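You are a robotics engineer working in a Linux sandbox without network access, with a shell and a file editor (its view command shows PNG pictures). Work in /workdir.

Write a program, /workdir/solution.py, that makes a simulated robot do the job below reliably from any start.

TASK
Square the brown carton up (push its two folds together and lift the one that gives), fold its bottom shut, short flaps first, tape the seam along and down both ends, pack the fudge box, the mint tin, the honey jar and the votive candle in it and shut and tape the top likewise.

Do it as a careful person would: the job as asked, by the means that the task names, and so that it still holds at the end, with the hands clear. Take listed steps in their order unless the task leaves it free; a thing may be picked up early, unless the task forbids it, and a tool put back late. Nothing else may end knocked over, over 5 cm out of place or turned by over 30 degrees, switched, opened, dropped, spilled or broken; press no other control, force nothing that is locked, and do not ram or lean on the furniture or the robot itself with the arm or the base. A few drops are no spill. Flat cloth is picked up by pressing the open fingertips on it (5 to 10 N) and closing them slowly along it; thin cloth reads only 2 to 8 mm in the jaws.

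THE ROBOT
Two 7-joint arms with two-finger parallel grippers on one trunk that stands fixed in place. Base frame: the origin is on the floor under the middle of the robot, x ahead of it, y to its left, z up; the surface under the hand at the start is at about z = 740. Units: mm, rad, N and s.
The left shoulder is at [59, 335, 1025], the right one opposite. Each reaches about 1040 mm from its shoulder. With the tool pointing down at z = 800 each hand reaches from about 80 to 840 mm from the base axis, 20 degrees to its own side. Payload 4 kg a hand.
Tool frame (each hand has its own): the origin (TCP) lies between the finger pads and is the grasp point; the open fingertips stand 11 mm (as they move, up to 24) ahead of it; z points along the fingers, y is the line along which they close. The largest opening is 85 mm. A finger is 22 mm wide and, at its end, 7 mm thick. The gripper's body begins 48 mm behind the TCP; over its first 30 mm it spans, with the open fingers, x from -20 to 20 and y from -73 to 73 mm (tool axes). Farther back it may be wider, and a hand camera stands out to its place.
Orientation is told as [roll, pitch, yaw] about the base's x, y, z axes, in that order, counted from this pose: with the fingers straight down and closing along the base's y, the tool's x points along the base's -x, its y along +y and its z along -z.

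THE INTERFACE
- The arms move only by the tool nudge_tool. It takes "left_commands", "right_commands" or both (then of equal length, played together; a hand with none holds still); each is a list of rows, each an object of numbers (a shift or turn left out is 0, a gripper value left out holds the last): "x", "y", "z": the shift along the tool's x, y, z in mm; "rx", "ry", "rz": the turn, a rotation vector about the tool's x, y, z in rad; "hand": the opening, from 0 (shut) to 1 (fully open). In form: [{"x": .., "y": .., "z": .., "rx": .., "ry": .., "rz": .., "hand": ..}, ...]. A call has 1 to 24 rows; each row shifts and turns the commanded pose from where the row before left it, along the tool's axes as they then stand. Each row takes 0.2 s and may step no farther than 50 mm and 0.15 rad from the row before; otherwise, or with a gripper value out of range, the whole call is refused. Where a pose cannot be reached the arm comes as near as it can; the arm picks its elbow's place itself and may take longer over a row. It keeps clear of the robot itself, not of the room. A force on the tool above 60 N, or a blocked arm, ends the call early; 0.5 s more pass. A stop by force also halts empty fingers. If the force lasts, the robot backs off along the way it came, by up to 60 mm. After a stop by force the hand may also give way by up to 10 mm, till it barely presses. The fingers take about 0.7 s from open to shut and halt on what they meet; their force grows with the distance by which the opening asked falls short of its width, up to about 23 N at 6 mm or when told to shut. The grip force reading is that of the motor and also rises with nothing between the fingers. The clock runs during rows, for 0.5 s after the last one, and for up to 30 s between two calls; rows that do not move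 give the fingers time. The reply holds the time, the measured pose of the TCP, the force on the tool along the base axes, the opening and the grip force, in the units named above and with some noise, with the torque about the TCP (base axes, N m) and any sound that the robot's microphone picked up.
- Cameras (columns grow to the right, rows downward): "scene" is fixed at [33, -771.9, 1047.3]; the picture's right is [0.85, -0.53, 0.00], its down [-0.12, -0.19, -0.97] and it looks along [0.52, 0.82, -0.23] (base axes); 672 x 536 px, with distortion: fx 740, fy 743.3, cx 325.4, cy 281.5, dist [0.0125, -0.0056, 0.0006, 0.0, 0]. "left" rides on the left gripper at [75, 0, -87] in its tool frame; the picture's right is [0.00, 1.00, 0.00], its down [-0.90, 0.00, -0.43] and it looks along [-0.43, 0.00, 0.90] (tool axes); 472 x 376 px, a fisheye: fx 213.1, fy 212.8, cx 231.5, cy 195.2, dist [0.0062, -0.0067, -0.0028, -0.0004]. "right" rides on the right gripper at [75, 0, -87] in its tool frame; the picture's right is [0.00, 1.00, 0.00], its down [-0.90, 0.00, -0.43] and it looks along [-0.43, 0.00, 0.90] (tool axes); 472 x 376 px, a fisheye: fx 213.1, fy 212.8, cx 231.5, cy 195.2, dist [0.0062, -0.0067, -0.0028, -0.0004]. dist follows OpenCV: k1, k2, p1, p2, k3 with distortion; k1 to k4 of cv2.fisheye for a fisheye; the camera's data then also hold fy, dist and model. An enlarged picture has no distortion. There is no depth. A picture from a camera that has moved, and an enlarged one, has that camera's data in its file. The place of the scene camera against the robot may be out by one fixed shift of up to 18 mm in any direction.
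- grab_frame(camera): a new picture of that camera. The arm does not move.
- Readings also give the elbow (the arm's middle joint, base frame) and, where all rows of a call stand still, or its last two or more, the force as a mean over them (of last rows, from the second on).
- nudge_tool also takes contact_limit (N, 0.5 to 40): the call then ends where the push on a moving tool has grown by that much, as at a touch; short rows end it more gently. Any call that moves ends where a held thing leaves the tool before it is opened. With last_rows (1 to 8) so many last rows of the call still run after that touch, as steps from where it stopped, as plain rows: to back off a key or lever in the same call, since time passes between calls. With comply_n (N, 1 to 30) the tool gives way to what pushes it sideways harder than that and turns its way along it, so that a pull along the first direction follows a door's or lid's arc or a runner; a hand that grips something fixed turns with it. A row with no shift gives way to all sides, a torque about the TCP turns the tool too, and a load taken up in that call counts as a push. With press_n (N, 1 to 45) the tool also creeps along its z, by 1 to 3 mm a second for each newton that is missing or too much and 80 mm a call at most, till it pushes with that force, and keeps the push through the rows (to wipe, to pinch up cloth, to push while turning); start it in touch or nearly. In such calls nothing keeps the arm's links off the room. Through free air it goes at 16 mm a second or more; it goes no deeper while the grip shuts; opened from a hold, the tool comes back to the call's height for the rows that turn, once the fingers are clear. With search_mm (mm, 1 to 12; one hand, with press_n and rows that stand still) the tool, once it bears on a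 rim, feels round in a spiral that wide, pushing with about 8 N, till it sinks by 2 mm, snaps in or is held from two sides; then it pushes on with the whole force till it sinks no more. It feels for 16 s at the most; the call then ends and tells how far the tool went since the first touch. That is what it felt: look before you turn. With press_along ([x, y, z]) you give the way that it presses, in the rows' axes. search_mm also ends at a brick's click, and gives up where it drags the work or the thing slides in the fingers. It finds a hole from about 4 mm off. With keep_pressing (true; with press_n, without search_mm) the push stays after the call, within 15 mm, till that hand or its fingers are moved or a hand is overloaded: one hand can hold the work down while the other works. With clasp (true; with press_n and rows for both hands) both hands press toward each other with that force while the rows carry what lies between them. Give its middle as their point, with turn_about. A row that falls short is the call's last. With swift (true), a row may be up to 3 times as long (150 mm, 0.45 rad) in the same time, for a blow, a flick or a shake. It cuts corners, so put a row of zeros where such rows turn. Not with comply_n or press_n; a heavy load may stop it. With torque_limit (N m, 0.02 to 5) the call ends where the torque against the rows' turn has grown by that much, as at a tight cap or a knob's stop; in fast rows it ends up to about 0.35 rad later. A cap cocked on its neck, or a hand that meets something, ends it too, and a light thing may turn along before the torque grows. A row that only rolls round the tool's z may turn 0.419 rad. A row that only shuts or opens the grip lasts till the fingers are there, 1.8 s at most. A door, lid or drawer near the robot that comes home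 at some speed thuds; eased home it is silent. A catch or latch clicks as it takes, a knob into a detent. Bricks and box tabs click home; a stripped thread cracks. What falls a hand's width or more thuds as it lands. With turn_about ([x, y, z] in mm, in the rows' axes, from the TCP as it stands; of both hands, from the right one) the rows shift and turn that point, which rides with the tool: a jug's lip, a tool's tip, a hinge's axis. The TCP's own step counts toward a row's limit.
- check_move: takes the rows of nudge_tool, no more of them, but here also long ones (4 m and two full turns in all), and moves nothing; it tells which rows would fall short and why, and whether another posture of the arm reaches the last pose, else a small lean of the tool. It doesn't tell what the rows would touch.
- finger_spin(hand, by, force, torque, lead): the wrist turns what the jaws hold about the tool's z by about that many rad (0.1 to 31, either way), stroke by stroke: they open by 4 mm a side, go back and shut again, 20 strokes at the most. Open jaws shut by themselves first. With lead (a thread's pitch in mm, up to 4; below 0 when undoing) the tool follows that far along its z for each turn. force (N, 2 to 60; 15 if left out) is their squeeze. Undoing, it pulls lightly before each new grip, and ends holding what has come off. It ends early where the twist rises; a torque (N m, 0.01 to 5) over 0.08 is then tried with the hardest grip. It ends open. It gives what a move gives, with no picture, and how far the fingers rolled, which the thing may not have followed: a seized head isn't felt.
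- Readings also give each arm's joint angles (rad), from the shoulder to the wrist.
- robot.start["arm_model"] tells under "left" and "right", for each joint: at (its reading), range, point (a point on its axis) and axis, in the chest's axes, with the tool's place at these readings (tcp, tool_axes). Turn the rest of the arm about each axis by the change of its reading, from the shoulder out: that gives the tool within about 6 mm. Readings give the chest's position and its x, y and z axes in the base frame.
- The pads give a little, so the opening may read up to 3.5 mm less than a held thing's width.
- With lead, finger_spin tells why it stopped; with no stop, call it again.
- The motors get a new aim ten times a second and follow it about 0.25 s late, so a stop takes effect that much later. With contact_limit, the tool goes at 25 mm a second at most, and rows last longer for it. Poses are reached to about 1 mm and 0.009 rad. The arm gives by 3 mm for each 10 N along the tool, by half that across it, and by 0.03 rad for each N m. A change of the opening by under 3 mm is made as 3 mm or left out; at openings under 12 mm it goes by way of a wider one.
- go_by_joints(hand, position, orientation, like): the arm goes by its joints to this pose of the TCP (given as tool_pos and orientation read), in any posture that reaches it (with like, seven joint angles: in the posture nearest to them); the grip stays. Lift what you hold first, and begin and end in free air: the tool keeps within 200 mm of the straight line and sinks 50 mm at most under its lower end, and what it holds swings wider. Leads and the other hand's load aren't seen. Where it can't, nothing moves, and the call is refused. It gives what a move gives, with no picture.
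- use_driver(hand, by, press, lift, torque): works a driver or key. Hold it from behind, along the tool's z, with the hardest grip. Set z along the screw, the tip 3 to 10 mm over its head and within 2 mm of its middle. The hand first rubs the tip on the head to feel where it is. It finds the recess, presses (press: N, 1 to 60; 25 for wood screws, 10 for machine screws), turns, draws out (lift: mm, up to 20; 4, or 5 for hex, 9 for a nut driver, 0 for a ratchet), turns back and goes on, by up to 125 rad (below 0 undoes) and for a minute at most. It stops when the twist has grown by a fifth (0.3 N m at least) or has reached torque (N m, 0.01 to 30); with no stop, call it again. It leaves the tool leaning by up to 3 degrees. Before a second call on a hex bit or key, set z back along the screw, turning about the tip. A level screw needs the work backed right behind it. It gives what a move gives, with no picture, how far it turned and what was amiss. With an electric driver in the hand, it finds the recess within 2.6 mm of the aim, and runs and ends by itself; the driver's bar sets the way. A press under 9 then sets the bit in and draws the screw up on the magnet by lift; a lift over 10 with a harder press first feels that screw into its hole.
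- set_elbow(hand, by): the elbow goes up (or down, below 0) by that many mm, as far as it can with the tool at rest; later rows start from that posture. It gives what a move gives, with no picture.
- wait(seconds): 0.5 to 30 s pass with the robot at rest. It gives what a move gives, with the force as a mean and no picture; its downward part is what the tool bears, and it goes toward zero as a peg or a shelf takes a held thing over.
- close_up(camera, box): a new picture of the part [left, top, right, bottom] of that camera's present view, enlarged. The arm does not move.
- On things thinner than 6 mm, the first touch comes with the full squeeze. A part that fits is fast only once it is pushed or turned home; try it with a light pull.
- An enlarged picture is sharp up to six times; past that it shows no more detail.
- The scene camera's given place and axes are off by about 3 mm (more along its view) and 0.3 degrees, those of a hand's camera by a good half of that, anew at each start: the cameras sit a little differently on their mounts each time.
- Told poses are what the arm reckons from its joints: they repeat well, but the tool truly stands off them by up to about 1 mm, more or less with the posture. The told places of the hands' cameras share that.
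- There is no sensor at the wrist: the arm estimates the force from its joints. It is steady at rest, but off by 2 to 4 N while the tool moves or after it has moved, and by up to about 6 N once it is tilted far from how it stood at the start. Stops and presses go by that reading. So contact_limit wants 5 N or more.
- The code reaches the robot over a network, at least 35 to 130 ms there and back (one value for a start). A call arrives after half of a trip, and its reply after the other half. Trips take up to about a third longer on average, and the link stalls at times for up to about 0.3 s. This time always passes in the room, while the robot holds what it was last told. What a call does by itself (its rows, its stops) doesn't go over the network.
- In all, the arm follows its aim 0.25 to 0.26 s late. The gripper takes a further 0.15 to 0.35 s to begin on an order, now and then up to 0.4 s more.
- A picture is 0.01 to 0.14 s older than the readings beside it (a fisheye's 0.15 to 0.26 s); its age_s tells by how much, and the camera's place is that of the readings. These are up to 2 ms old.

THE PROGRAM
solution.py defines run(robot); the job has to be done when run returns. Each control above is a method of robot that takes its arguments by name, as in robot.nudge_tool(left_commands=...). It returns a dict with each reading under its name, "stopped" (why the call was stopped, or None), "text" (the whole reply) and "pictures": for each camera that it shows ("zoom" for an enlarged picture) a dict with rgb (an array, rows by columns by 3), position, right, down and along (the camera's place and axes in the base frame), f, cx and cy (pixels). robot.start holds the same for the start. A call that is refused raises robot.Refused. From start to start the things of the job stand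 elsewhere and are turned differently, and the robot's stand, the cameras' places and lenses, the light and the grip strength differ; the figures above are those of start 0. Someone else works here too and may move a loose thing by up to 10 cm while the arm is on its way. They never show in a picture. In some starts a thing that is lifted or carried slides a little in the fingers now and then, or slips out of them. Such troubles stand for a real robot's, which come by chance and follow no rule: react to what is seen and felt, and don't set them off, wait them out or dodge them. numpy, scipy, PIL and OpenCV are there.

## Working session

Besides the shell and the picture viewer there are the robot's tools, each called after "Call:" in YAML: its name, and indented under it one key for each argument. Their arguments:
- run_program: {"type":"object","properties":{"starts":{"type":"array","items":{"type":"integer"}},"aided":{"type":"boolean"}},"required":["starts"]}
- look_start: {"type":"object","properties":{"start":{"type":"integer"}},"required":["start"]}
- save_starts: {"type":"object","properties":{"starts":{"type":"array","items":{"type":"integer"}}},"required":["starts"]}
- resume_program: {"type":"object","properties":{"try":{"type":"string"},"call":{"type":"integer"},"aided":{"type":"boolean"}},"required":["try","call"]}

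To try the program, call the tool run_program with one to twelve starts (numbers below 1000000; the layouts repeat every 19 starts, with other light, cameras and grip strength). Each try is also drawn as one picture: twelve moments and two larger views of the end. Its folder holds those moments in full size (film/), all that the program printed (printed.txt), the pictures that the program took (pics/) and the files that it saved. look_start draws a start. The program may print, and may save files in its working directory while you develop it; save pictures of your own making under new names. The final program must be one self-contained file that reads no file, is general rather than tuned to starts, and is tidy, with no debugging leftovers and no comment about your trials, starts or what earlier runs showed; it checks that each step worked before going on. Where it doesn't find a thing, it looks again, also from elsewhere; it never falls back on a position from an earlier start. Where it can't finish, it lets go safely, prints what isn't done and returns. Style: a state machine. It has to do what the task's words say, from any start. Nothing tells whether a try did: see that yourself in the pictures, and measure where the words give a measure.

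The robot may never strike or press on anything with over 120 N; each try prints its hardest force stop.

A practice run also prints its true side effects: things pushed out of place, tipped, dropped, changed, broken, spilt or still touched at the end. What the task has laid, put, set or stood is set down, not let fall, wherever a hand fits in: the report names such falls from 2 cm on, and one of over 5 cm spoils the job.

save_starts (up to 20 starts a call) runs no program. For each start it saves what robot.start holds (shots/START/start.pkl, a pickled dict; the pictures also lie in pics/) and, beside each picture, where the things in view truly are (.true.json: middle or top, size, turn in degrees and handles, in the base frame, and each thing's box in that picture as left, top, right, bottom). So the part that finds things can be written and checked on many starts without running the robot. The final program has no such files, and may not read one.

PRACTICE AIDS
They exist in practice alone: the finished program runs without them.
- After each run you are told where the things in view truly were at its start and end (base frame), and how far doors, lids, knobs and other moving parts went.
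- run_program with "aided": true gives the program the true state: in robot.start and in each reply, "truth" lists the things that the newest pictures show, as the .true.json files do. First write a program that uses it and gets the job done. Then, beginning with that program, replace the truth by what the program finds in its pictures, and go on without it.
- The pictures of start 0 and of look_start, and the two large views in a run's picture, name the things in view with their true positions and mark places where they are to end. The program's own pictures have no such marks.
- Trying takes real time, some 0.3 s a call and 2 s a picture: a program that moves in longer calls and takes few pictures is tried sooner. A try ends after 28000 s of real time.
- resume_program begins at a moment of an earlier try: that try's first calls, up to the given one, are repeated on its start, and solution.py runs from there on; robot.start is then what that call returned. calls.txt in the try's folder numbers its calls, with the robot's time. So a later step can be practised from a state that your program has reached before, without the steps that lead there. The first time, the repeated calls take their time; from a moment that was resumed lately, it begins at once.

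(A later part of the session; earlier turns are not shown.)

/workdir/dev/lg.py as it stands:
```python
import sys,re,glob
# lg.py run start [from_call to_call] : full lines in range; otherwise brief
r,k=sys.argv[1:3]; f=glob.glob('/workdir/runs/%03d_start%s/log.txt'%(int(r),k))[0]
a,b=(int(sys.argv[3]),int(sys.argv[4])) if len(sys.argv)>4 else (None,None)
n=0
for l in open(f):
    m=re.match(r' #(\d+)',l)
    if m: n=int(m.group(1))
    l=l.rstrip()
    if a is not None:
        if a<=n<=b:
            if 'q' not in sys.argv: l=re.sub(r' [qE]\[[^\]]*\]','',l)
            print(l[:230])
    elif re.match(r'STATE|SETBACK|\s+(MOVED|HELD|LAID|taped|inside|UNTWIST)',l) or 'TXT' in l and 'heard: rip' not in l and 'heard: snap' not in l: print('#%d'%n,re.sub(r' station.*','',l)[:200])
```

Call:
resume_program:
  try: "053_start25"
  call: 71
  aided: true

```text
start 25: the program ran to its end; ended at 335 s after 111 calls; force stops 0; side effects: none; picture: runs/057_start25/film.png
truly, at the start (base frame, mm): brown carton middle [435.0, -125.0, 742.0], turned -90.0 degrees; fudge box middle [465.0, 105.0, 755.0], turned -111.0 degrees; brown carton inside top [390.0, -125.0, 818.0], turned -90.0 degrees; mint tin middle [608.0, -8.0, 752.0], turned -43.0 degrees; honey jar middle [637.0, 164.0, 761.0], turned -59.0 degrees; votive candle middle [367.0, 227.0, 759.0], turned -26.0 degrees; brown carton back top flap middle [524.0, -275.0, 751.0], turned to 0.0 degrees (shut 90.0, open 0.0); brown carton back wall middle [435.0, -275.0, 751.0], turned to 178.0 degrees (shut 90.0, open 0.0); brown carton front top flap middle [524.0, -125.0, 742.0], turned to 0.0 degrees (shut 90.0, open 0.0); brown carton left top flap middle [520.0, -90.0, 748.0],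 turned to 0.0 degrees (shut 90.0, open 0.0); brown carton back bottom flap middle [346.0, -275.0, 751.0], turned to 0.0 degrees (shut 90.0, open 0.0); leaflet middle [779.0, -200.0, 873.0], turned -90.0 degrees; brown carton left wall middle [435.0, -90.0, 748.0], turned to 2.0 degrees (shut 90.0, open 0.0); brown carton front bottom flap middle [346.0, -125.0, 742.0], turned to 0.0 degrees (shut 90.0, open 0.0); brown carton left bottom flap middle [350.0, -90.0, 748.0], turned to 0.0 degrees (shut 90.0, open 0.0); green tape gun middle [439.0, -541.0, 769.0], turned 10.0 degrees
truly, at the end (base frame, mm): brown carton middle [365.0, -200.0, 866.0], turned -86.0 degrees; fudge box middle [465.0, 105.0, 755.0], turned -111.0 degrees; brown carton inside top [442.0, -195.0, 911.0], turned -86.0 degrees; mint tin middle [608.0, -8.0, 752.0], turned -43.0 degrees; honey jar middle [637.0, 164.0, 761.0], turned -59.0 degrees; votive candle middle [367.0, 227.0, 759.0], turned -26.0 degrees; green tape gun middle [459.0, -649.0, 767.0], turned 25.0 degrees; brown carton left wall middle [435.0, -87.0, 866.0], turned to 87.4 degrees (shut 90.0, open 0.0); brown carton left bottom flap middle [436.0, -125.0, 913.0], turned to 90.8 degrees (shut 90.0, open 0.0); brown carton front bottom flap middle [395.0, -198.0, 941.0], turned to 51.4 degrees (shut 90.0, open 0.0); brown carton left top flap middle [435.0, -87.0, 782.0], turned to 0.0 degrees (shut 90.0, open 0.0); brown carton back bottom flap middle [490.0, -198.0, 942.0], turned to 50.2 degrees (shut 90.0, open 0.0); brown carton back wall middle [519.0, -196.0, 866.0], turned to 92.6 degrees (shut 90.0, open 0.0); brown carton right wall middle [450.0, -310.0, 866.0], turned to 87.4 degrees (shut 90.0, open 0.0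)
truly, parts that move: brown carton back top flap turns from 90 (shut) to 0 (open) degrees: 0 at the start, 0 to 0.5 on the way, 0.5 at the end; brown carton back wall turns from 90 (shut) to 0 (open) degrees: 178 at the start, 92.6 to 178 on the way, 92.6 at the end; brown carton front top flap turns from 90 (shut) to 0 (open) degrees: 0 at the start, 0 to 0.3 on the way, 0.3 at the end; brown carton left top flap turns from 90 (shut) to 0 (open) degrees: 0 at the start, 0 to 0 on the way, 0 at the end; brown carton back bottom flap turns from 90 (shut) to 0 (open) degrees: 0 at the start, 0 to 50.2 on the way, 50.2 at the end; brown carton left wall turns from 90 (shut) to 0 (open) degrees: 2 at the start, 2 to 87.4 on the way, 87.4 at the end; brown carton front bottom flap turns from 90 (shut) to 0 (open) degrees: 0 at the start, 0 to 51.4 on the way, 51.4 at the end; brown carton left bottom flap turns from 90 (shut) to 0 (open) degrees: 0 at the start, 0 to 90.8 on the way, 90.8 at the end
spot_gun (bottom): the tape gun does not lie where it did
spot_gun (bottom): the tape gun does not lie where it did
spot_gun (bottom): the tape gun does not lie where it did
spot_gun (bottom): the tape gun does not lie where it did
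spot_gun (bottom): the tape gun does not lie where it did
Not done: tape the bottom, turn the carton over, pack the fudge box, pack the mint tin, pack the honey jar, pack the votive candle, fold the top shut, tape the top
```

```bash
cd /workdir; python3 dev/lg.py 57 25 71 100 | cut -c1-110
```

```text
 #72 t142 spot_gun:1264  L F[1 -0 1] e[-0 -0 0] g85 R F[-1 -1 1] e[-1 1 -0] g56 C(442 -198 866) y4 t90 bb=50 f
 #74 pic right C(442 -198 866) y4 t90 bb=50 fb=51 lb=90 rb=91 rw=87
   fit gun_shape [ 444.6 -592.8    9.8] s0.48 d [0.7 0.9 0.5]
   fit gun_shape [ 277.1 -656.2  189.4] s0.32 d [0.7 0.8 0.5]
   fit gun_shape [ 448.6 -637.6    5. ] s0.32 d [0.7 0.6 0.3]
   fit gun_shape [ 264. -626.  190.] s0.49 d [1.1 1.1 0.7]
   fit gun_shape [ 442.9 -610.9   10.9] s0.87 d [0.6 0.5 0.3]
   fit gun_shape [ 278.3 -639.1  188.7] s0.45 d [0.8 0.9 0.5]
   fit gun_shape [ 444.3 -616.4    7.6] s0.56 d [0.6 0.5 0.3]
   fit gun_shape [ 275.8 -631.7  185.6] s0.44 d [0.8 1.1 0.6]
SETBACK Setback('the tape gun does not lie where it did')
 #76 t146 rise:917  L F[1 0 0] e[0 0 0] g85 C(442 -198 866) y4 t90 bb=50 fb=51 lb=90 rb=91 rw=87
 #77 t148 rise:917  R F[-1 -0 0] e[1 -1 0] g56 C(442 -198 866) y4 t90 bb=50 fb=51 lb=90 rb=91 rw=87
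STATE seek_gun bottom call 77 carton [ 442.3 -197.7    3.7] station [ 440. -200.    0.]
 #78 t153 overviews:960  L F[0 -2 1] e[1 1 0] g85 R F[-1 -0 1] e[1 -0 1] g85 C(442 -198 866) y4 t90 bb=50 fb=5
 #80 pic left C(442 -198 866) y4 t90 bb=50 fb=51 lb=90 rb=91 rw=87
 #81 pic right C(442 -198 866) y4 t90 bb=50 fb=51 lb=90 rb=91 rw=87
   fit gun_shape [ 461.2 -590.2    3. ] s0.23 d [0.8 1.6 0.9]
   fit gun_shape [ 242.3 -641.5  185.6] s0.23 d [1.3 2.  1. ]
   fit gun_shape [ 443.1 -629.9    5.2] s0.38 d [0.8 0.7 0.4]
   fit gun_shape [ 236.2 -610.7  182.9] s0.29 d [1.1 2.2 1.1]
   fit gun_shape [ 446.1 -607.5   10. ] s0.57 d [0.5 0.5 0.3]
   fit gun_shape [ 241.4 -623.5  179.1] s0.23 d [1.2 2.1 1.1]
   fit gun_shape [ 438.1 -574.3   24.4] s0.38 d [1.5 1.1 0.7]
   fit gun_shape [ 243.4 -594.8  167.9] s0.28 d [1.3 2.5 1.3]
 #82 t159 look_down:945  L F[0 -1 0] e[1 1 0] g85 R F[-1 -1 1] e[1 0 1] g85 C(442 -198 866) y4 t90 bb=50 fb=51
 #84 pic right C(442 -198 866) y4 t90 bb=50 fb=51 lb=90 rb=91 rw=87
 #85 t162 look_down:945  L F[1 0 -0] e[0 -0 0] g85 R F[0 1 -0] e[0 -1 -1] g85 C(442 -198 866) y4 t90 bb=50 fb=
 #87 pic right C(442 -198 866) y4 t90 bb=50 fb=51 lb=90 rw=87
   fit gun_shape [ 442.8 -596.    11.3] s0.43 d [0.4 0.4 0.3]
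   fit gun_shape [ 277.9 -665.6  192.5] s0.31 d [0.7 0.7 0.5]
   fit gun_shape [ 457.8 -624.4   11.8] s0.37 d [1.  1.  0.5]
   fit gun_shape [ 269.5 -631.2  193.2] s0.40 d [0.6 0.9 0.5]
   fit gun_shape [ 444.7 -609.9   10.8] s0.59 d [0.5 0.3 0.1]
   fit gun_shape [ 279.5 -647.3  194.6] s0.41 d [0.6 0.8 0.5]
   fit gun_shape [ 444.  -608.8   11.9] s0.42 d [0.4 0.4 0.3]
   fit gun_shape [ 281.3 -657.4  198.6] s0.44 d [0.9 0.8 0.5]
STATE topple_gun bottom call 87 carton [ 442.3 -197.7    3.7] station [ 440. -200.    0.]
 #88 t166 topple_gun:1293  R F[-1 1 -1] e[-0 -1 0] g0 C(442 -198 866) y4 t90 bb=50 fb=51 lb=90 rb=91 rw=87
 #89 t168 topple_gun:1295  R F[0 -1 3] e[-1 -1 15] g0 C(442 -198 866) y4 t90 bb=50 fb=51 lb=90 rb=91 rw=87
    TXT stopped in row 1 (right hand): the force on the tool changed by as much as was asked; the commanded po
    MOVED green tape gun [ 443. -611.  786.] [ 441. -592.  788.] yaw 14.0 tilt 67
 #90 t172 topple_gun:1298  R F[0 -2 1] e[1 0 0] g0 C(442 -198 866) y4 t90 bb=50 fb=51 lb=90 rb=91 rw=87
 #91 t173 topple_gun:1299  R F[0 -1 0] e[1 1 -1] g0 C(442 -198 866) y4 t90 bb=50 fb=51 lb=90 rb=91 rw=87
STATE spot_gun bottom call 91 carton [ 442.3 -197.7    3.7] station [ 440. -200.    0.]
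 #92 t179 spot_gun:1264  L F[-1 -1 1] e[0 0 0] g85 R F[-0 -1 -0] e[0 1 1] g56 C(442 -198 866) y4 t90 bb=50 fb=
 #93 t180 spot_gun:1264  L F[-0 -1 0] e[1 0 -0] g85 R F[1 -1 0] e[0 0 1] g56 C(442 -198 866) y4 t90 bb=50 fb=5
 #95 pic right C(442 -198 866) y4 t90 bb=50 fb=51 lb=90 rb=91 rw=87
   fit gun_shape [ 443.2 -580.3   12.2] s0.47 d [0.6 0.7 0.4]
   fit gun_shape [ 278.7 -649.9  191.6] s0.36 d [0.6 0.7 0.4]
   fit gun_shape [ 449.2 -607.1   16.4] s0.44 d [0.7 0.8 0.4]
   fit gun_shape [ 265.1 -618.9  191.2] s0.47 d [1.1 0.9 0.5]
   fit gun_shape [ 441.9 -598.6   13.3] s0.77 d [0.5 0.7 0.4]
   fit gun_shape [ 280.3 -633.1  190.7] s0.40 d [1.  0.8 0.5]
   fit gun_shape [ 439.3 -583.1   20.8] s0.62 d [0.9 0.4 0.3]
   fit gun_shape [ 271.  -626.9  187.4] s0.44 d [0.9 0.9 0.5]
SETBACK Setback('the tape gun does not lie where it did')
 #97 t184 rise:917  L F[-0 -1 0] e[0 0 0] g85 C(442 -198 866) y4 t90 bb=50 fb=51 lb=90 rb=91 rw=87
 #98 t185 rise:917  R F[1 -0 0] e[-0 0 0] g56 C(442 -198 866) y4 t90 bb=50 fb=51 lb=90 rb=91 rw=87
STATE seek_gun bottom call 98 carton [ 442.3 -197.7    3.7] station [ 440. -200.    0.]
 #99 t190 overviews:960  L F[-1 0 -0] e[-0 2 -0] g85 R F[-1 -1 -0] e[0 0 1] g85 C(442 -198 866) y4 t90 bb=50 f
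```

```bash
cd /workdir; ls; wc -l src/*.py dev/*.py; cat src/a_base.py
```

```text
dev
pics
runs
shots
solution.py
src
src_049
src_052
src_053
start0
   323 src/a_base.py
   293 src/b_vision.py
   226 src/c_motion.py
   787 src/d_job.py
    12 dev/b.py
   117 dev/base.py
    50 dev/cam.py
    29 dev/col.py
   108 dev/dbg.py
    96 dev/e1.py
    51 dev/e2.py
    28 dev/e3.py
   154 dev/e4.py
    19 dev/e5.py
    94 dev/e53.py
    66 dev/e6.py
     6 dev/ed.py
    47 dev/ev.py
    11 dev/fk.py
     8 dev/g1.py
    11 dev/g2.py
    27 dev/g3.py
     7 dev/g4.py
    16 dev/g5.py
    17 dev/kin.py
    29 dev/layouts.py
    14 dev/lg.py
   150 dev/lib.py
     9 dev/mk.py
    15 dev/mont.py
    82 dev/st.py
    19 dev/sw.py
    25 dev/t1.py
    12 dev/t2.py
    13 dev/t3.py
    24 dev/t4.py
    10 dev/t5.py
    23 dev/t6.py
    18 dev/t7.py
     6 dev/t8.py
    22 dev/t9.py
    20 dev/tl.py
    38 dev/tv.py
    22 dev/va.py
    16 dev/x1.py
  3170 total
"""Square up a flat carton, tape its bottom, pack four goods into it and tape its top.

Lengths are in mm, angles in degrees and forces in N. A waypoint is (position, orientation)
or (position, orientation, opening). The job is the state machine in class Job.
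"""
import math
import re
from collections import Counter, namedtuple
from contextlib import suppress
from functools import partial
from itertools import product, zip_longest

import cv2
import numpy as np
from scipy.spatial import ConvexHull
from scipy.spatial.transform import Rotation

X, Y, Z = np.eye(3)
HANDS = ("left", "right")
SIDE = {"left": 1, "right": -1}
TABLE = 740.0
FULL_OPENING = 85.0
TOOL_AT_REST = np.diag([-1.0, 1.0, -1.0])
CAMERA_OUT, CAMERA_BACK = 75.0, 87.0
WRIST_BACK = 309.0
USUAL_POSTURE = [0.0, 0.3, 0.0, 1.5, 0.0, 1.3, 0.0]
EASY_REACH, FULL_REACH = (300.0, 660.0), (280.0, 705.0)

BOARD = 3.5
FLAP = 75.0
HALF_LENGTH, HALF_WIDTH, HALF_TUBE = 113.5, 78.5, 125.5
FLAT_HALF_LENGTH, FLAT_THICKNESS = 185.0, 10.0
TOP = {"bottom": TABLE + 180.0, "top": TABLE + 106.0}

# Where the gun's handle is held, and how steeply the gun then hangs.
Hold = namedtuple("Hold", "point droop")
MIDDLE_HOLD, END_HOLD = Hold(np.array([-70.0, -17.0, 0.0]), 42.0), Hold(np.array([-130.0, -17.0, 0.0]), 62.0)
GUN_ROLL = np.array([35.0, 7.5, 0.0])
GUN_ROLLER = np.array([141.0, -50.0, 0.0])
GUN_HANG = (-59.0, 17.5, 60.5, 45.4)

# How the gun can rest: its turn about its length, its nose's rise and its middle's height.
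GUN_RESTS = {"flat": (0, 0, 29.0), "flipped": (180, 4, 27.0),
             "on its roller": (90, 7, 46.0), "on its roll": (-90, 21, 48.0)}

# Up to the height that is shiny, a good mirrors the table. The slot is (across, along) in the
# carton. To keep clear of the walls the hand tilts across the carton and leans along it.
Good = namedtuple("Good", "name length width height shiny slot tilt lean")
GOODS = (
    Good("fudge box", 92.0, 50.0, 30.0, 0.0, (-27.0, 14.0), -15.0, 11.0),
    Good("mint tin", None, 52.0, 25.0, 15.0, (0.0, -66.0), 0.0, 15.0),
    Good("honey jar", None, 44.0, 42.0, 0.0, (32.0, 26.0), 17.0, 7.0),
    Good("votive candle", None, 44.0, 39.0, 0.0, (32.0, -26.0), 17.0, 7.0),
)

# How the carton is opened: its angle, how far it is rolled on the table, the squeeze, where its
# lowest fold lies, how far the backing finger reaches past its fold, and both fingers' leans.
Bend = namedtuple("Bend", "opened rolled squeeze hinge overlap back_lean lift_lean")
LIFTING = ((8, 8, 14, -35, 0, 0, 4), (12, 12, 10, -35, 0, 0, 4), (20, 20, 6, -37, 0, 0, 4))
OPENING = ((25, 12, 6, -45, 0, 0, 4), (30, 0, 5, -55, 0, 0, 4), (45, 0, 4, -65, 2, 8, 4),
           (60, 0, 4, -75, 6, 16, 6), (75, 0, 4, -75, 12, 20, 14), (90, 2, 4, -75, 20, 22, 28),
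           (105, 15, 4, -75, 20, 20, 32), (120, 30, 4, -75, 20, 18, 32), (130, 40, 4, -75, 20, 15, 32),
           (135, 45, 7, -75, 20, 15, 32))
EASING = ((120, 30, 3, -75, 20, 18, 32), (105, 15, 2, -75, 20, 20, 32), (90, 3, 0, -75, 20, 22, 30),
          (75, 3, -3, -75, 20, 22, 25))

# A colour is a stretch in (log R/G, log G/B) relative to the table's, a radius about it,
# and a range of log brightness.
COLOURS = {
    "table": ((0.0, 0.0), (0.02, 0.02), 0.10, (-1.6, 1.0)),
    "card": ((0.36, 0.12), (0.54, 0.55), 0.14, (-2.0, 1.0)),
    "tape": ((0.54, 0.58), (0.64, 0.90), 0.20, (-1.6, 1.0)),
    "handle": ((-0.28, 0.15), (-0.42, 0.24), 0.16, (-1.6, 0.3)),
    "rubber": ((0.15, -0.20), (0.20, -0.05), 0.25, (-4.0, -0.8)),
    "paper": ((0.16, -0.16), (0.22, -0.07), 0.12, (-0.4, 1.0)),
    "fudge box": ((0.45, -0.10), (1.30, -0.18), 0.18, (-2.0, 0.5)),
    "mint tin": ((-0.25, 0.27), (-1.20, 0.58), 0.22, (-1.4, 0.6)),
    "honey jar": ((0.36, 0.65), (0.44, 1.00), 0.20, (-1.4, 0.6)),
    "votive candle": ((0.17, -0.14), (0.23, -0.03), 0.12, (-0.1, 1.0)),
}


class Setback(Exception):
    """A step did not work."""


class OutOfReach(Setback):
    """An arm fell short of its waypoint."""


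# ---------------------------------------------------------------- geometry

def vec(*values):
    return np.array(values, float)


def norm(v):
    return float(np.linalg.norm(v))


def unit(v):
    return np.asarray(v, float) / np.linalg.norm(v, axis=-1, keepdims=True)


def sin(degrees):
    return math.sin(math.radians(degrees))


def cos(degrees):
    return math.cos(math.radians(degrees))


def wrap(degrees, period=360.0):
    return (degrees + period / 2) % period - period / 2


def heading(degrees):
    return vec(cos(degrees), sin(degrees), 0)


def bearing(v):
    return math.degrees(math.atan2(v[1], v[0]))


def turn(axis, degrees):
    return cv2.Rodrigues(unit(axis) * math.radians(degrees))[0]


def frame(z, x):
    """The tool's axes with the fingers along z and the camera towards x."""
    z = unit(z)
    x = unit(x - z * (x @ z))
    return np.column_stack([x, np.cross(z, x), z])


def finger_length(opening):
    """How far the fingertips stand ahead of the TCP."""
    return math.sqrt(56.8 ** 2 - (37.06 - (FULL_OPENING - opening) / 2) ** 2) - 32.04


def tip_at(point, axes, opening=0.0):
    """The waypoint that has the fingertips at the point."""
    return point - axes[:, 2] * finger_length(opening), axes, opening


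def raised(waypoint, height):
    return (waypoint[0] + Z * height, *waypoint[1:])


def lack(value, wanted):
    return np.maximum(0.0, wanted - value)


class Place:
    """A spot on the table, with the axes n (at the yaw) and t (to the left of n)."""

    def __init__(self, x, y, yaw=0.0):
        self.x, self.y, self.yaw = float(x), float(y), float(yaw)
        self.n, self.t = heading(yaw), heading(yaw + 90)
        self.foot = vec(x, y, 0)

    @property
    def values(self):
        return self.x, self.y, self.yaw

    def at(self, n, t, z):
        return self.foot + self.n * n + self.t * t + Z * z

    def world(self, points):
        return self.foot + np.asarray(points, float) @ np.array([self.n, self.t, Z])

    def local(self, points):
        return (points - self.foot) @ np.column_stack([self.n, self.t, Z])

    def towards(self, other, share):
        return Place(*(a + (b - a) * share for a, b in zip(self.values, other.values)))

    def close_to(self, other, distance, angle):
        return norm(self.foot - other.foot) <= distance and abs(wrap(self.yaw - other.yaw, 180)) <= angle


# ---------------------------------------------------------------- shapes
# A shape is a function of (x, y, yaw, ...) that gives convex parts as (points, colour).

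def slab(ns, ts, zs):
    return np.array([(n, t, z) for n in ns for t in ts for z in zs], float)


def block(half_n, half_t, z0, z1):
    return slab((-half_n, half_n), (-half_t, half_t), (z0, z1))


def drum(centre, radius, z0, z1):
    return np.array([centre + heading(a) * radius + Z * z
                     for a in range(0, 360, 10) for z in (z0, z1)])


def flat_shape(x, y, yaw):
    return [(Place(x, y, yaw).world(block(half_n, half_t, TABLE, TABLE + FLAT_THICKNESS)), "card")
            for half_n, half_t in ((HALF_TUBE, FLAT_HALF_LENGTH - 3), (HALF_TUBE - FLAP, FLAT_HALF_LENGTH))]


def tube_shape(x, y, yaw, height, skew):
    """The squared carton on its side; the place is that of its upper face."""
    points = block(HALF_TUBE, HALF_LENGTH, TABLE, TABLE + height)
    points[:, 1] += (TABLE + height - points[:, 2]) * sin(skew)
    return [(Place(x, y, yaw).world(points), "card")]


def open_shape(end):
    """The standing carton with all four upper flaps up."""
    rim = TOP[end] + FLAP - BOARD

    def shape(x, y, yaw, skew=0.0):
        points = np.vstack([block(HALF_WIDTH, HALF_LENGTH, TABLE, TOP[end] - 2 * BOARD),
                            block(HALF_WIDTH, HALF_LENGTH - 6, rim, rim),
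                            block(HALF_WIDTH - 6, HALF_LENGTH, rim - BOARD, rim - BOARD)])
        points[:, 1] += points[:, 0] * sin(skew)
        return [(Place(x, y, yaw).world(points), "card")]
    return shape


def roof_shape(end):
    """The standing carton with its short flaps down and its long flaps at two angles."""
    hinge = TOP[end] - BOARD

    def shape(x, y, yaw, far=90.0, near=90.0):
        parts = [block(HALF_WIDTH, HALF_LENGTH, TABLE, hinge - 1)]
        for side, angle in ((1, far), (-1, near)):
            parts.append(np.array([
                (side * (HALF_WIDTH - BOARD - r * sin(angle) + d * cos(angle)), t,
                 hinge + r * cos(angle) + d * sin(angle))
                for r in (0, FLAP) for d in (0, BOARD) for t in (3.5 - HALF_LENGTH, HALF_LENGTH - 3.5)]))
        return [(Place(x, y, yaw).world(part), "card") for part in parts]
    return shape


# A form of the carton: its shape, that shape's further values, and its outline from above.
Form = namedtuple("Form", "name shape extra half_sizes level")
FLAT = Form("flat", flat_shape, (), (HALF_TUBE, FLAT_HALF_LENGTH), TABLE + FLAT_THICKNESS)
TUBE = Form("squared up", tube_shape, (2 * HALF_WIDTH, 0.0), (HALF_TUBE, HALF_LENGTH), TABLE + 2 * HALF_WIDTH)


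def open_form(end):
    return Form("open", open_shape(end), (0.0,), (HALF_WIDTH, HALF_LENGTH), TOP[end] + FLAP - BOARD)


def roof_form(end, angle):
    return Form("folded", roof_shape(end), (angle, angle), (HALF_WIDTH, HALF_LENGTH), TOP[end])


def good_shape(good):
    if good.length:
        points = block(good.length / 2, good.width / 2, TABLE, TABLE + good.height)
    else:
        points = drum(0 * X, good.width / 2, TABLE + good.shiny, TABLE + good.height)
    return lambda x, y, yaw=0.0: [(Place(x, y, yaw).world(points), "not table")]


GUN_PARTS = ((drum(GUN_ROLL, 54, -24, 24), "tape"),
             (slab((-153, -22), (-27, -7), (-16, 16)), "handle"),
             (drum(GUN_ROLLER, 12, -27, 27), "rubber"))
HELD_GUN_PARTS = ((np.vstack([GUN_PARTS[0][0], drum(GUN_ROLLER, 12, -24, 24)]), "tape"), GUN_PARTS[1])
GUN_PLATE = np.array([(n, t, z) for n, t in ((-40, 21), (66, 21), (148, -47), (140, -57), (-40, -35))
                      for z in (-29, -25)], float)


def rested(points, rest):
    """Points of the gun in the frame of the place where it rests in that way."""
    roll, rise, height = GUN_RESTS[rest]
    return points @ (turn(Y, -rise) @ turn(X, roll)).T + Z * (TABLE + height)


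def gun_shape(rest):
    """The resting gun. Its plate is a mirror, of no colour, and only hides other parts."""
    parts = GUN_PARTS if rest == "flat" else (*GUN_PARTS, (GUN_PLATE, None))
    return lambda x, y, yaw: [(Place(x, y, yaw).world(rested(points, rest)), colour) for points, colour in parts]


def gun_axes(droop):
    """The hanging gun's axes in the tool's frame."""
    return np.column_stack([vec(-cos(droop), 0, sin(droop)), Y, vec(-sin(droop), 0, -cos(droop))])


def held_gun_shape(position, axes):
    """The gun in a hand, as a function of its middle in the tool's frame and its droop."""
    def shape(x, y, z, droop):
        return [(position + (points @ gun_axes(droop).T + vec(x, y, z)) @ axes.T, colour)
                for points, colour in HELD_GUN_PARTS]
    return shape


def leaflet_shape(x, y, yaw):
    points = np.vstack([slab((0, 192), (-210, 210), (TABLE,)), slab((136,), (-210, 210), (TABLE + 266,))])
    return [(Place(x, y, yaw).world(points), "paper")]


def hand_balls(opening):
    """Balls (x, y, z, radius) in the tool's frame that hold the hand and its wrist."""
    half, end = opening / 2, finger_length(opening)
    balls = [(0, 0, -90, 45), (0, 0, -140, 45), (0, 0, -200, 48), (0, 0, -260, 50), (0, 0, -309, 55),
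             (78, 0, -90, 22), (-42, 0, -110, 22)]
    for s in (1, -1):
        balls += [(0, s * (half + 3), end - 11, 11), (0, s * (half + 6), end - 30, 13),
                  (0, s * (half * 0.6 + 22), -40, 18), (0, s * (41 + half * 0.3), -72, 20),
                  (60, s * 25, -165, 25)]
    return np.array(balls, float)


class Obstacles:
    """Convex parts to keep a hand clear of."""

    def __init__(self, parts):
        self.faces = [ConvexHull(points).equations for points, _ in parts]

    def distance(self, points):
        return np.min([(points @ f[:, :3].T + f[:, 3]).max(axis=1) for f in self.faces], axis=0)

    def room(self, position, axes, opening=0.0):
        balls = hand_balls(opening)
        return float((self.distance(position + balls[:, :3] @ axes.T) - balls[:, 3]).min())
```

```bash
cd /workdir; cat src/b_vision.py
```

```text
# ---------------------------------------------------------------- vision

def colour_ratios(rgb):
    logs = np.log(cv2.GaussianBlur(np.asarray(rgb, np.float32) + 2, (0, 0), 0.7))
    return np.dstack([logs[..., 0] - logs[..., 1], logs[..., 1] - logs[..., 2], logs[..., 1]])


def table_colour(rgb):
    """The ratios of the green table top, which fills much of the picture."""
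    ratios = colour_ratios(rgb)
    green = (ratios[..., 0] < -0.05) & (ratios[..., 0] > -0.5) & (ratios[..., 2] > math.log(60))
    if green.mean() < 0.03:
        raise Setback("the table is not in view")
    return np.median(ratios[green], axis=0)


class View:
    """A picture of a hand's fisheye camera, without what the hand and its load hide."""

    def __init__(self, picture, reference, position, axes, opening, loaded=False):
        self.picture = picture
        self.eye = np.array(picture["position"], float)
        self.axes = np.column_stack([picture["right"], picture["down"], picture["along"]])
        self.ratios = colour_ratios(picture["rgb"]) - reference
        self.layers = {"rgb": np.asarray(picture["rgb"], np.float32),
                       "yellow": self.ratios[..., 1].astype(np.float32)}
        rows, columns = np.indices(self.ratios.shape[:2])
        seen = (np.hypot(columns - picture["cx"], rows - picture["cy"]) < 1.07 * picture["f"])
        seen = seen.astype(np.uint8)
        half, end = opening / 2, finger_length(opening)
        for s in (1, -1):
            for points in (slab((-13, 13), (s * (half - 2), s * (half + 11)), (end + 2, end - 40)),
                           np.vstack([slab((-16, 18), (s * (half - 2), s * (half + 26)), (end - 36,)),
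                                      slab((-22, 22), (0, s * 80), (-70,))])):
                self.hide(seen, position + points @ axes.T)
        self.hide(seen, position + slab((-22, 22), (-45, 45), (-45, -80)) @ axes.T)
        if loaded:
            self.hide(seen, position + slab((-50, 50), (-half - 3, half + 3), (-15, 35)) @ axes.T)
        self.layers["seen"] = seen.astype(np.float32)

    def hide(self, seen, points):
        cv2.fillConvexPoly(seen, cv2.convexHull(np.round(self.project(points)).astype(np.int32)), 0)

    def project(self, points):
        p, (k1, k2, k3, k4) = self.picture, self.picture["dist"][:4]
        local = (points - self.eye) @ self.axes
        radius = np.hypot(local[..., 0], local[..., 1]) + 1e-9
        angle = np.minimum(np.arctan2(radius, local[..., 2]), 1.5)
        a2 = angle * angle
        scale = angle * (1 + a2 * (k1 + a2 * (k2 + a2 * (k3 + a2 * k4)))) / radius
        return np.stack([p["cx"] + p["f"] * local[..., 0] * scale,
                         p["cy"] + p["fy"] * local[..., 1] * scale], axis=-1)

    def pixel_size(self, points):
        return np.linalg.norm(points - self.eye, axis=1) / self.picture["f"]

    def layer(self, colour):
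        """How much each pixel is of that colour, from 0 to 1."""
        if colour.startswith("not "):
            return 1 - self.layer(colour[4:])
        if colour not in self.layers:
            start, end, radius, (darkest, brightest) = COLOURS[colour]
            offset, stretch = self.ratios[..., :2] - start, np.subtract(end, start)
            share = np.clip(offset @ stretch / (stretch @ stretch), 0, 1)
            distance = np.linalg.norm(offset - share[..., None] * stretch, axis=-1)
            light = np.minimum(self.ratios[..., 2] - darkest, brightest - self.ratios[..., 2])
            like = np.minimum(0.5 + 1.5 * (1 - distance / radius), 0.5 + 2.5 * light)
            self.layers[colour] = np.clip(like, 0, 1).astype(np.float32)
        return self.layers[colour]

    def sample(self, colour, points):
        """The layer at a two-dimensional array of points."""
        pixels = self.project(points).astype(np.float32)
        return cv2.remap(self.layer(colour), pixels[..., 0], pixels[..., 1], cv2.INTER_LINEAR)

    def share(self, colour, points):
        """How much of what is seen of the points has that colour."""
        seen = self.sample("seen", points[None])
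        return float((self.sample(colour, points[None]) * seen).sum() / max(seen.sum(), 0.5 * len(points)))


def level_grid(centre, half_x, half_y, z, step):
    xs, ys = (np.arange(-(half // step), half // step + 1) * step for half in (half_x, half_y))
    return vec(centre[0], centre[1], z) + xs[:, None, None] * X + ys[None, :, None] * Y


def outline_bands(half_n, half_t, inner, gap, outer):
    """A pattern: bands inside and outside a rectangle, or a circle where half_t is None."""
    def bands(n, t):
        depth = np.hypot(n, t) - half_n if half_t is None else np.maximum(abs(n) - half_n, abs(t) - half_t)
        return (depth < 0) & (depth > -inner), (depth > gap) & (depth < gap + outer)
    return bands, math.hypot(half_n, half_t or 0) + 1.5 * (gap + outer)


def search(views, pattern, colours, z, near, reach, yaws=(0,), step=3.0):
    """Where at height z the pattern's two areas best show the two colours: score, place, view."""
    bands, size = pattern
    grid = level_grid(near, reach + size, reach + size, z, step)
    allowed = np.abs(grid[..., :2] - near[:2]).max(axis=-1) <= reach
    window = level_grid((0, 0), size, size, 0, step)
    seen = [view.sample("seen", grid) for view in views]
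    maps = [[view.sample(colour, grid) * mask for colour in colours] for view, mask in zip(views, seen)]
    best = (0.0, None, None)
    for yaw in yaws:
        kernels = [(band / band.sum()).astype(np.float32)
                   for band in bands(window @ heading(yaw), window @ heading(yaw + 90))]
        for view, mask, layers in zip(views, seen, maps):
            score = allowed.astype(np.float32)
            for kernel, layer in zip(kernels, layers):
                score *= cv2.filter2D(layer, -1, kernel) / (0.15 + 0.85 * np.maximum(
                    cv2.filter2D(mask, -1, kernel), 0.5))
            cell = np.unravel_index(score.argmax(), score.shape)
            if score[cell] > best[0]:
                best = (float(score[cell]), Place(*grid[cell][:2], yaw), view)
    return best


def silhouette(view, parts, spacing=3.0):
    """For each part, its uncovered outline: corner pairs, shares between them and normals."""
    cones = []
    for points, _ in parts:
        rays = points - view.eye
        local = rays @ frame(rays.mean(axis=0), view.axes[:, 0])
        first = cv2.convexHull((1000 * local[:, :2] / local[:, 2:]).astype(np.float32),
                               returnPoints=False).ravel()
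        second = np.roll(first, -1)
        normals = unit(np.cross(rays[first], rays[second]))
        cones.append((first, second, normals * -np.sign(normals @ rays.mean(axis=0))[:, None]))
    outlines = []
    for (points, _), (first, second, normals) in zip(parts, cones):
        lengths = np.linalg.norm(points[second] - points[first], axis=1)
        ends = np.cumsum(lengths)
        along = np.arange(spacing / 2, ends[-1], spacing)
        edge = np.searchsorted(ends, along)
        share = (1 - (ends[edge] - along) / lengths[edge])[:, None]
        beyond = points[first[edge]] * (1 - share) + points[second[edge]] * share + 4 * normals[edge]
        bare = np.all([((beyond - view.eye) @ cone[2].T).max(axis=1) > 0 for cone in cones], axis=0)
        outlines.append((first[edge][bare], second[edge][bare], share[bare], normals[edge][bare]))
    return outlines


def edge_offsets(view, colour, points, normals, reach):
    """How far along each normal the colour ends, how clearly, and whether that is in view."""
    step = view.pixel_size(points).mean() / 2
    count, width = int(reach / step) + 3, 6
    offsets = np.arange(-count - width, count + width + 1) * step
    lines = points[:, None] + normals[:, None] * offsets[None, :, None]
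    kernel = np.r_[np.ones(width), 0, -np.ones(width)][None].astype(np.float32) / width
    seen = cv2.erode(view.sample("seen", lines), np.ones((1, 2 * width + 1), np.uint8)) > 0.99
    drop = cv2.filter2D(view.sample(colour, lines), -1, kernel) * seen
    peak = (drop * (1 - 0.3 * np.abs(offsets) / offsets[-1]))[:, width:-width].argmax(axis=1) + width
    rows, window = np.arange(len(peak)), np.arange(-4, width + 1)
    blend = view.sample("rgb", lines)[rows[:, None], peak[:, None] + window]
    blend = blend - blend[:, -1:]
    inside = (blend * blend[:, :1]).sum(axis=2) / ((blend[:, :1] ** 2).sum(axis=2) + 1e-6)
    edge = offsets[peak] + (window[0] - 0.5 + np.clip(inside, 0, 1).sum(axis=1)) * step
    return edge, drop[rows, peak], seen[:, count + width]


Fit = namedtuple("Fit", "values support doubt")
SWELL = 0.5
WIDE_REACHES = (25, 18, 12, 8, 5, 4, 3)


def fit(views, shape, values, spread, reaches=(14, 10, 6, 4, 3)):
    """Move a shape's outline onto the edges in the views; spread is how far the values may be off.

    Blur makes an outline swell or shrink all round, which is one more unknown. The support is
    the share of the visible outline that found its edge; the doubt tells for each value how
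    loosely the edges fix it.
    """
    start = np.array(values, float)
    values, prior = start.copy(), np.diag(1 / np.array([*spread, SWELL]) ** 2)
    for reach in reaches:
        parts = shape(*values)
        nudged = [shape(*(values + 0.1 * row)) for row in np.eye(len(values))]
        slopes, errors, found = [np.empty((0, len(prior)))], [[]], [np.empty(0, bool)]
        for view in views:
            for k, (first, second, share, normals) in enumerate(silhouette(view, parts)):
                if not (len(first) and parts[k][1]):
                    continue
                points, *moved = (p[k][0][first] * (1 - share) + p[k][0][second] * share
                                  for p in (parts, *nudged))
                error, height, seen = edge_offsets(view, parts[k][1], points, normals, reach)
                columns = [((m - points) * normals).sum(axis=1) / 0.1 for m in moved]
                slopes.append(np.column_stack([*columns, view.pixel_size(points)])[seen])
                errors.append(error[seen])
                found.append(height[seen] > 0.35)
        slopes, errors, found = np.vstack(slopes), np.hstack(errors), np.hstack(found)
        if found.sum() < 12:
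            return Fit(values, 0.0, np.array(spread, float))
        change = np.zeros(len(prior))
        for scale in (reach, reach / 2, reach / 3):
            weight = found / (1 + ((errors - slopes @ change) / scale) ** 2) / 4
            information = slopes.T @ (slopes * weight[:, None]) + prior
            change = np.linalg.solve(information, slopes.T @ (weight * errors) + prior @ [*(start - values), 0])
        values = values + change[:-1]
    support = float(np.mean(found & (np.abs(errors - slopes @ change) < 3)))
    return Fit(values, support, np.sqrt(np.diag(np.linalg.inv(information)))[:-1])


def settle(views, shape, place, extra=(), least=0.5):
    """The fit of a thing on the table from a rough place on, or None if it does not hold."""
    result = fit(views, shape, (*place.values, *extra), (30, 30, 15, *[20] * len(extra)))
    return result if result.support >= least and result.doubt[:2].max() < 2.5 else None


def find_carton(views, form, near, reach):
    """The fit of the carton in that form, at the place expected or within reach of it."""
    result = settle(views, form.shape, near, form.extra, least=0.7)
    if result:
        return result
    score, place, view = search(views, outline_bands(*form.half_sizes, 10, 2, 10), ("card", "not card"),
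                                form.level, near.foot, reach, range(-88, 90, 4), 4.0)
    return settle([view], form.shape, place, form.extra) if score > 0.25 else None


def carton_place(result):
    return Place(*result.values[:2], wrap(result.values[2], 180))


def find_good(views, good, near, reach):
    half = good.width / 2
    sizes, yaws = ((good.length / 2, half), range(-90, 90, 10)) if good.length else ((half, None), (0,))
    score, place, view = search(views, outline_bands(*sizes, 60, 5, 12), (good.name, "table"),
                                TABLE + good.height, near.foot, reach, yaws)
    result = score > 0.25 and settle([view], good_shape(good), place, least=0.4)
    return Place(*result.values) if result else None


def gun_likeness(view, place, rest):
    """How well the colours on top of the handle and of the roll agree with a gun that rests so."""
    roll = np.vstack([drum(GUN_ROLL, 45, -24, 24), drum(GUN_ROLL, 54, -12, 12)])
    roll = place.world(rested(roll[(roll[:, 1] > 24) | (roll[:, 2] > 0)], rest))
    roll = roll[roll[:, 2] > roll[:, 2].max() - 22]
    handle = place.world(rested(slab(range(-145, -50, 5), (-21, -13), (-4, 4)), rest))
    return view.share("handle", handle) * (1 - view.share("handle", roll)) * min(1, 5 * view.share("tape", roll))


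def find_gun(views, near, reach):
    """The gun's place and the way it rests, both None if its handle is not found."""
    score, handle, view = search(views, outline_bands(55, 9, 9, 12, 12), ("handle", "not handle"),
                                 TABLE + 38, near.foot, reach, range(-90, 90, 6), 4.0)
    best, found = 0.2, (None, None)
    if score < 0.4:
        return found
    for rest, yaw in product(GUN_RESTS, (handle.yaw, handle.yaw + 180)):
        middle = Place(handle.x, handle.y, yaw).world(-rested(vec(-92, -17, 0), rest))
        result = fit([view], gun_shape(rest), (*middle[:2], yaw), (30, 30, 15), WIDE_REACHES)
        place = Place(*result.values[:2], wrap(result.values[2]))
        score = result.support * gun_likeness(view, place, rest)
        if score > best:
            best, found = score, (place, rest)
    return found


def find_leaflet(views, near, reach):
    """The middle of the leaflet's white lower edge."""
    def bands(n, t):
        return ((n > 0) & (n < 10) & (abs(t) < 205),
                (n > -16) & (n < -4) & (abs(t) < 205) | (n > 0) & (n < 25) & (abs(abs(t) - 245) < 20))
    score, place, _ = search(views, (bands, 280), ("paper", "not paper"), TABLE, near.foot, reach,
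                             range(-30, 31, 2), 4.0)
    return place if score > 0.3 else None


def slot_side(views, flat):
    """1 if the slot between the upper flaps is nearer to the left fold, else -1."""
    def darkness(side):
        points = flat.world(slab(np.r_[-115:-60:4, 60:115:4], side * np.arange(28, 44), (TABLE + FLAT_THICKNESS,)))
        return sum(view.share("not card", points) for view in views)
    return 1 if darkness(1) >= darkness(-1) else -1


def colour_inside(view, good, carton):
    """The greatest share of the good's colour in a patch of its size over the carton's floor."""
    grid = carton.world(slab(range(-60, 61, 2), range(-96, 97, 2), (TABLE + BOARD + good.height,)))
    grid = grid.reshape(61, -1, 3)
    return cv2.blur(view.sample(good.name, grid) * view.sample("seen", grid), (15, 15)).max()


def lies_inside(view, good, carton):
    return colour_inside(view, good, carton) > 0.25


def taped_share(view, carton, alongs, heights):
    """At how many of these places the seam's middle is yellower than the card to both sides."""
    def yellow(ns):
        points = carton.world(slab(ns, alongs, heights)).reshape(len(ns), -1, 3)
        return view.sample("yellow", points).mean(axis=0)
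    card = np.minimum(yellow((-50, -45, -40)), yellow((40, 45, 50)))
    return float(np.mean(np.minimum(yellow((-12, -8, -4)), yellow((4, 8, 12))) > card + 0.17))
```

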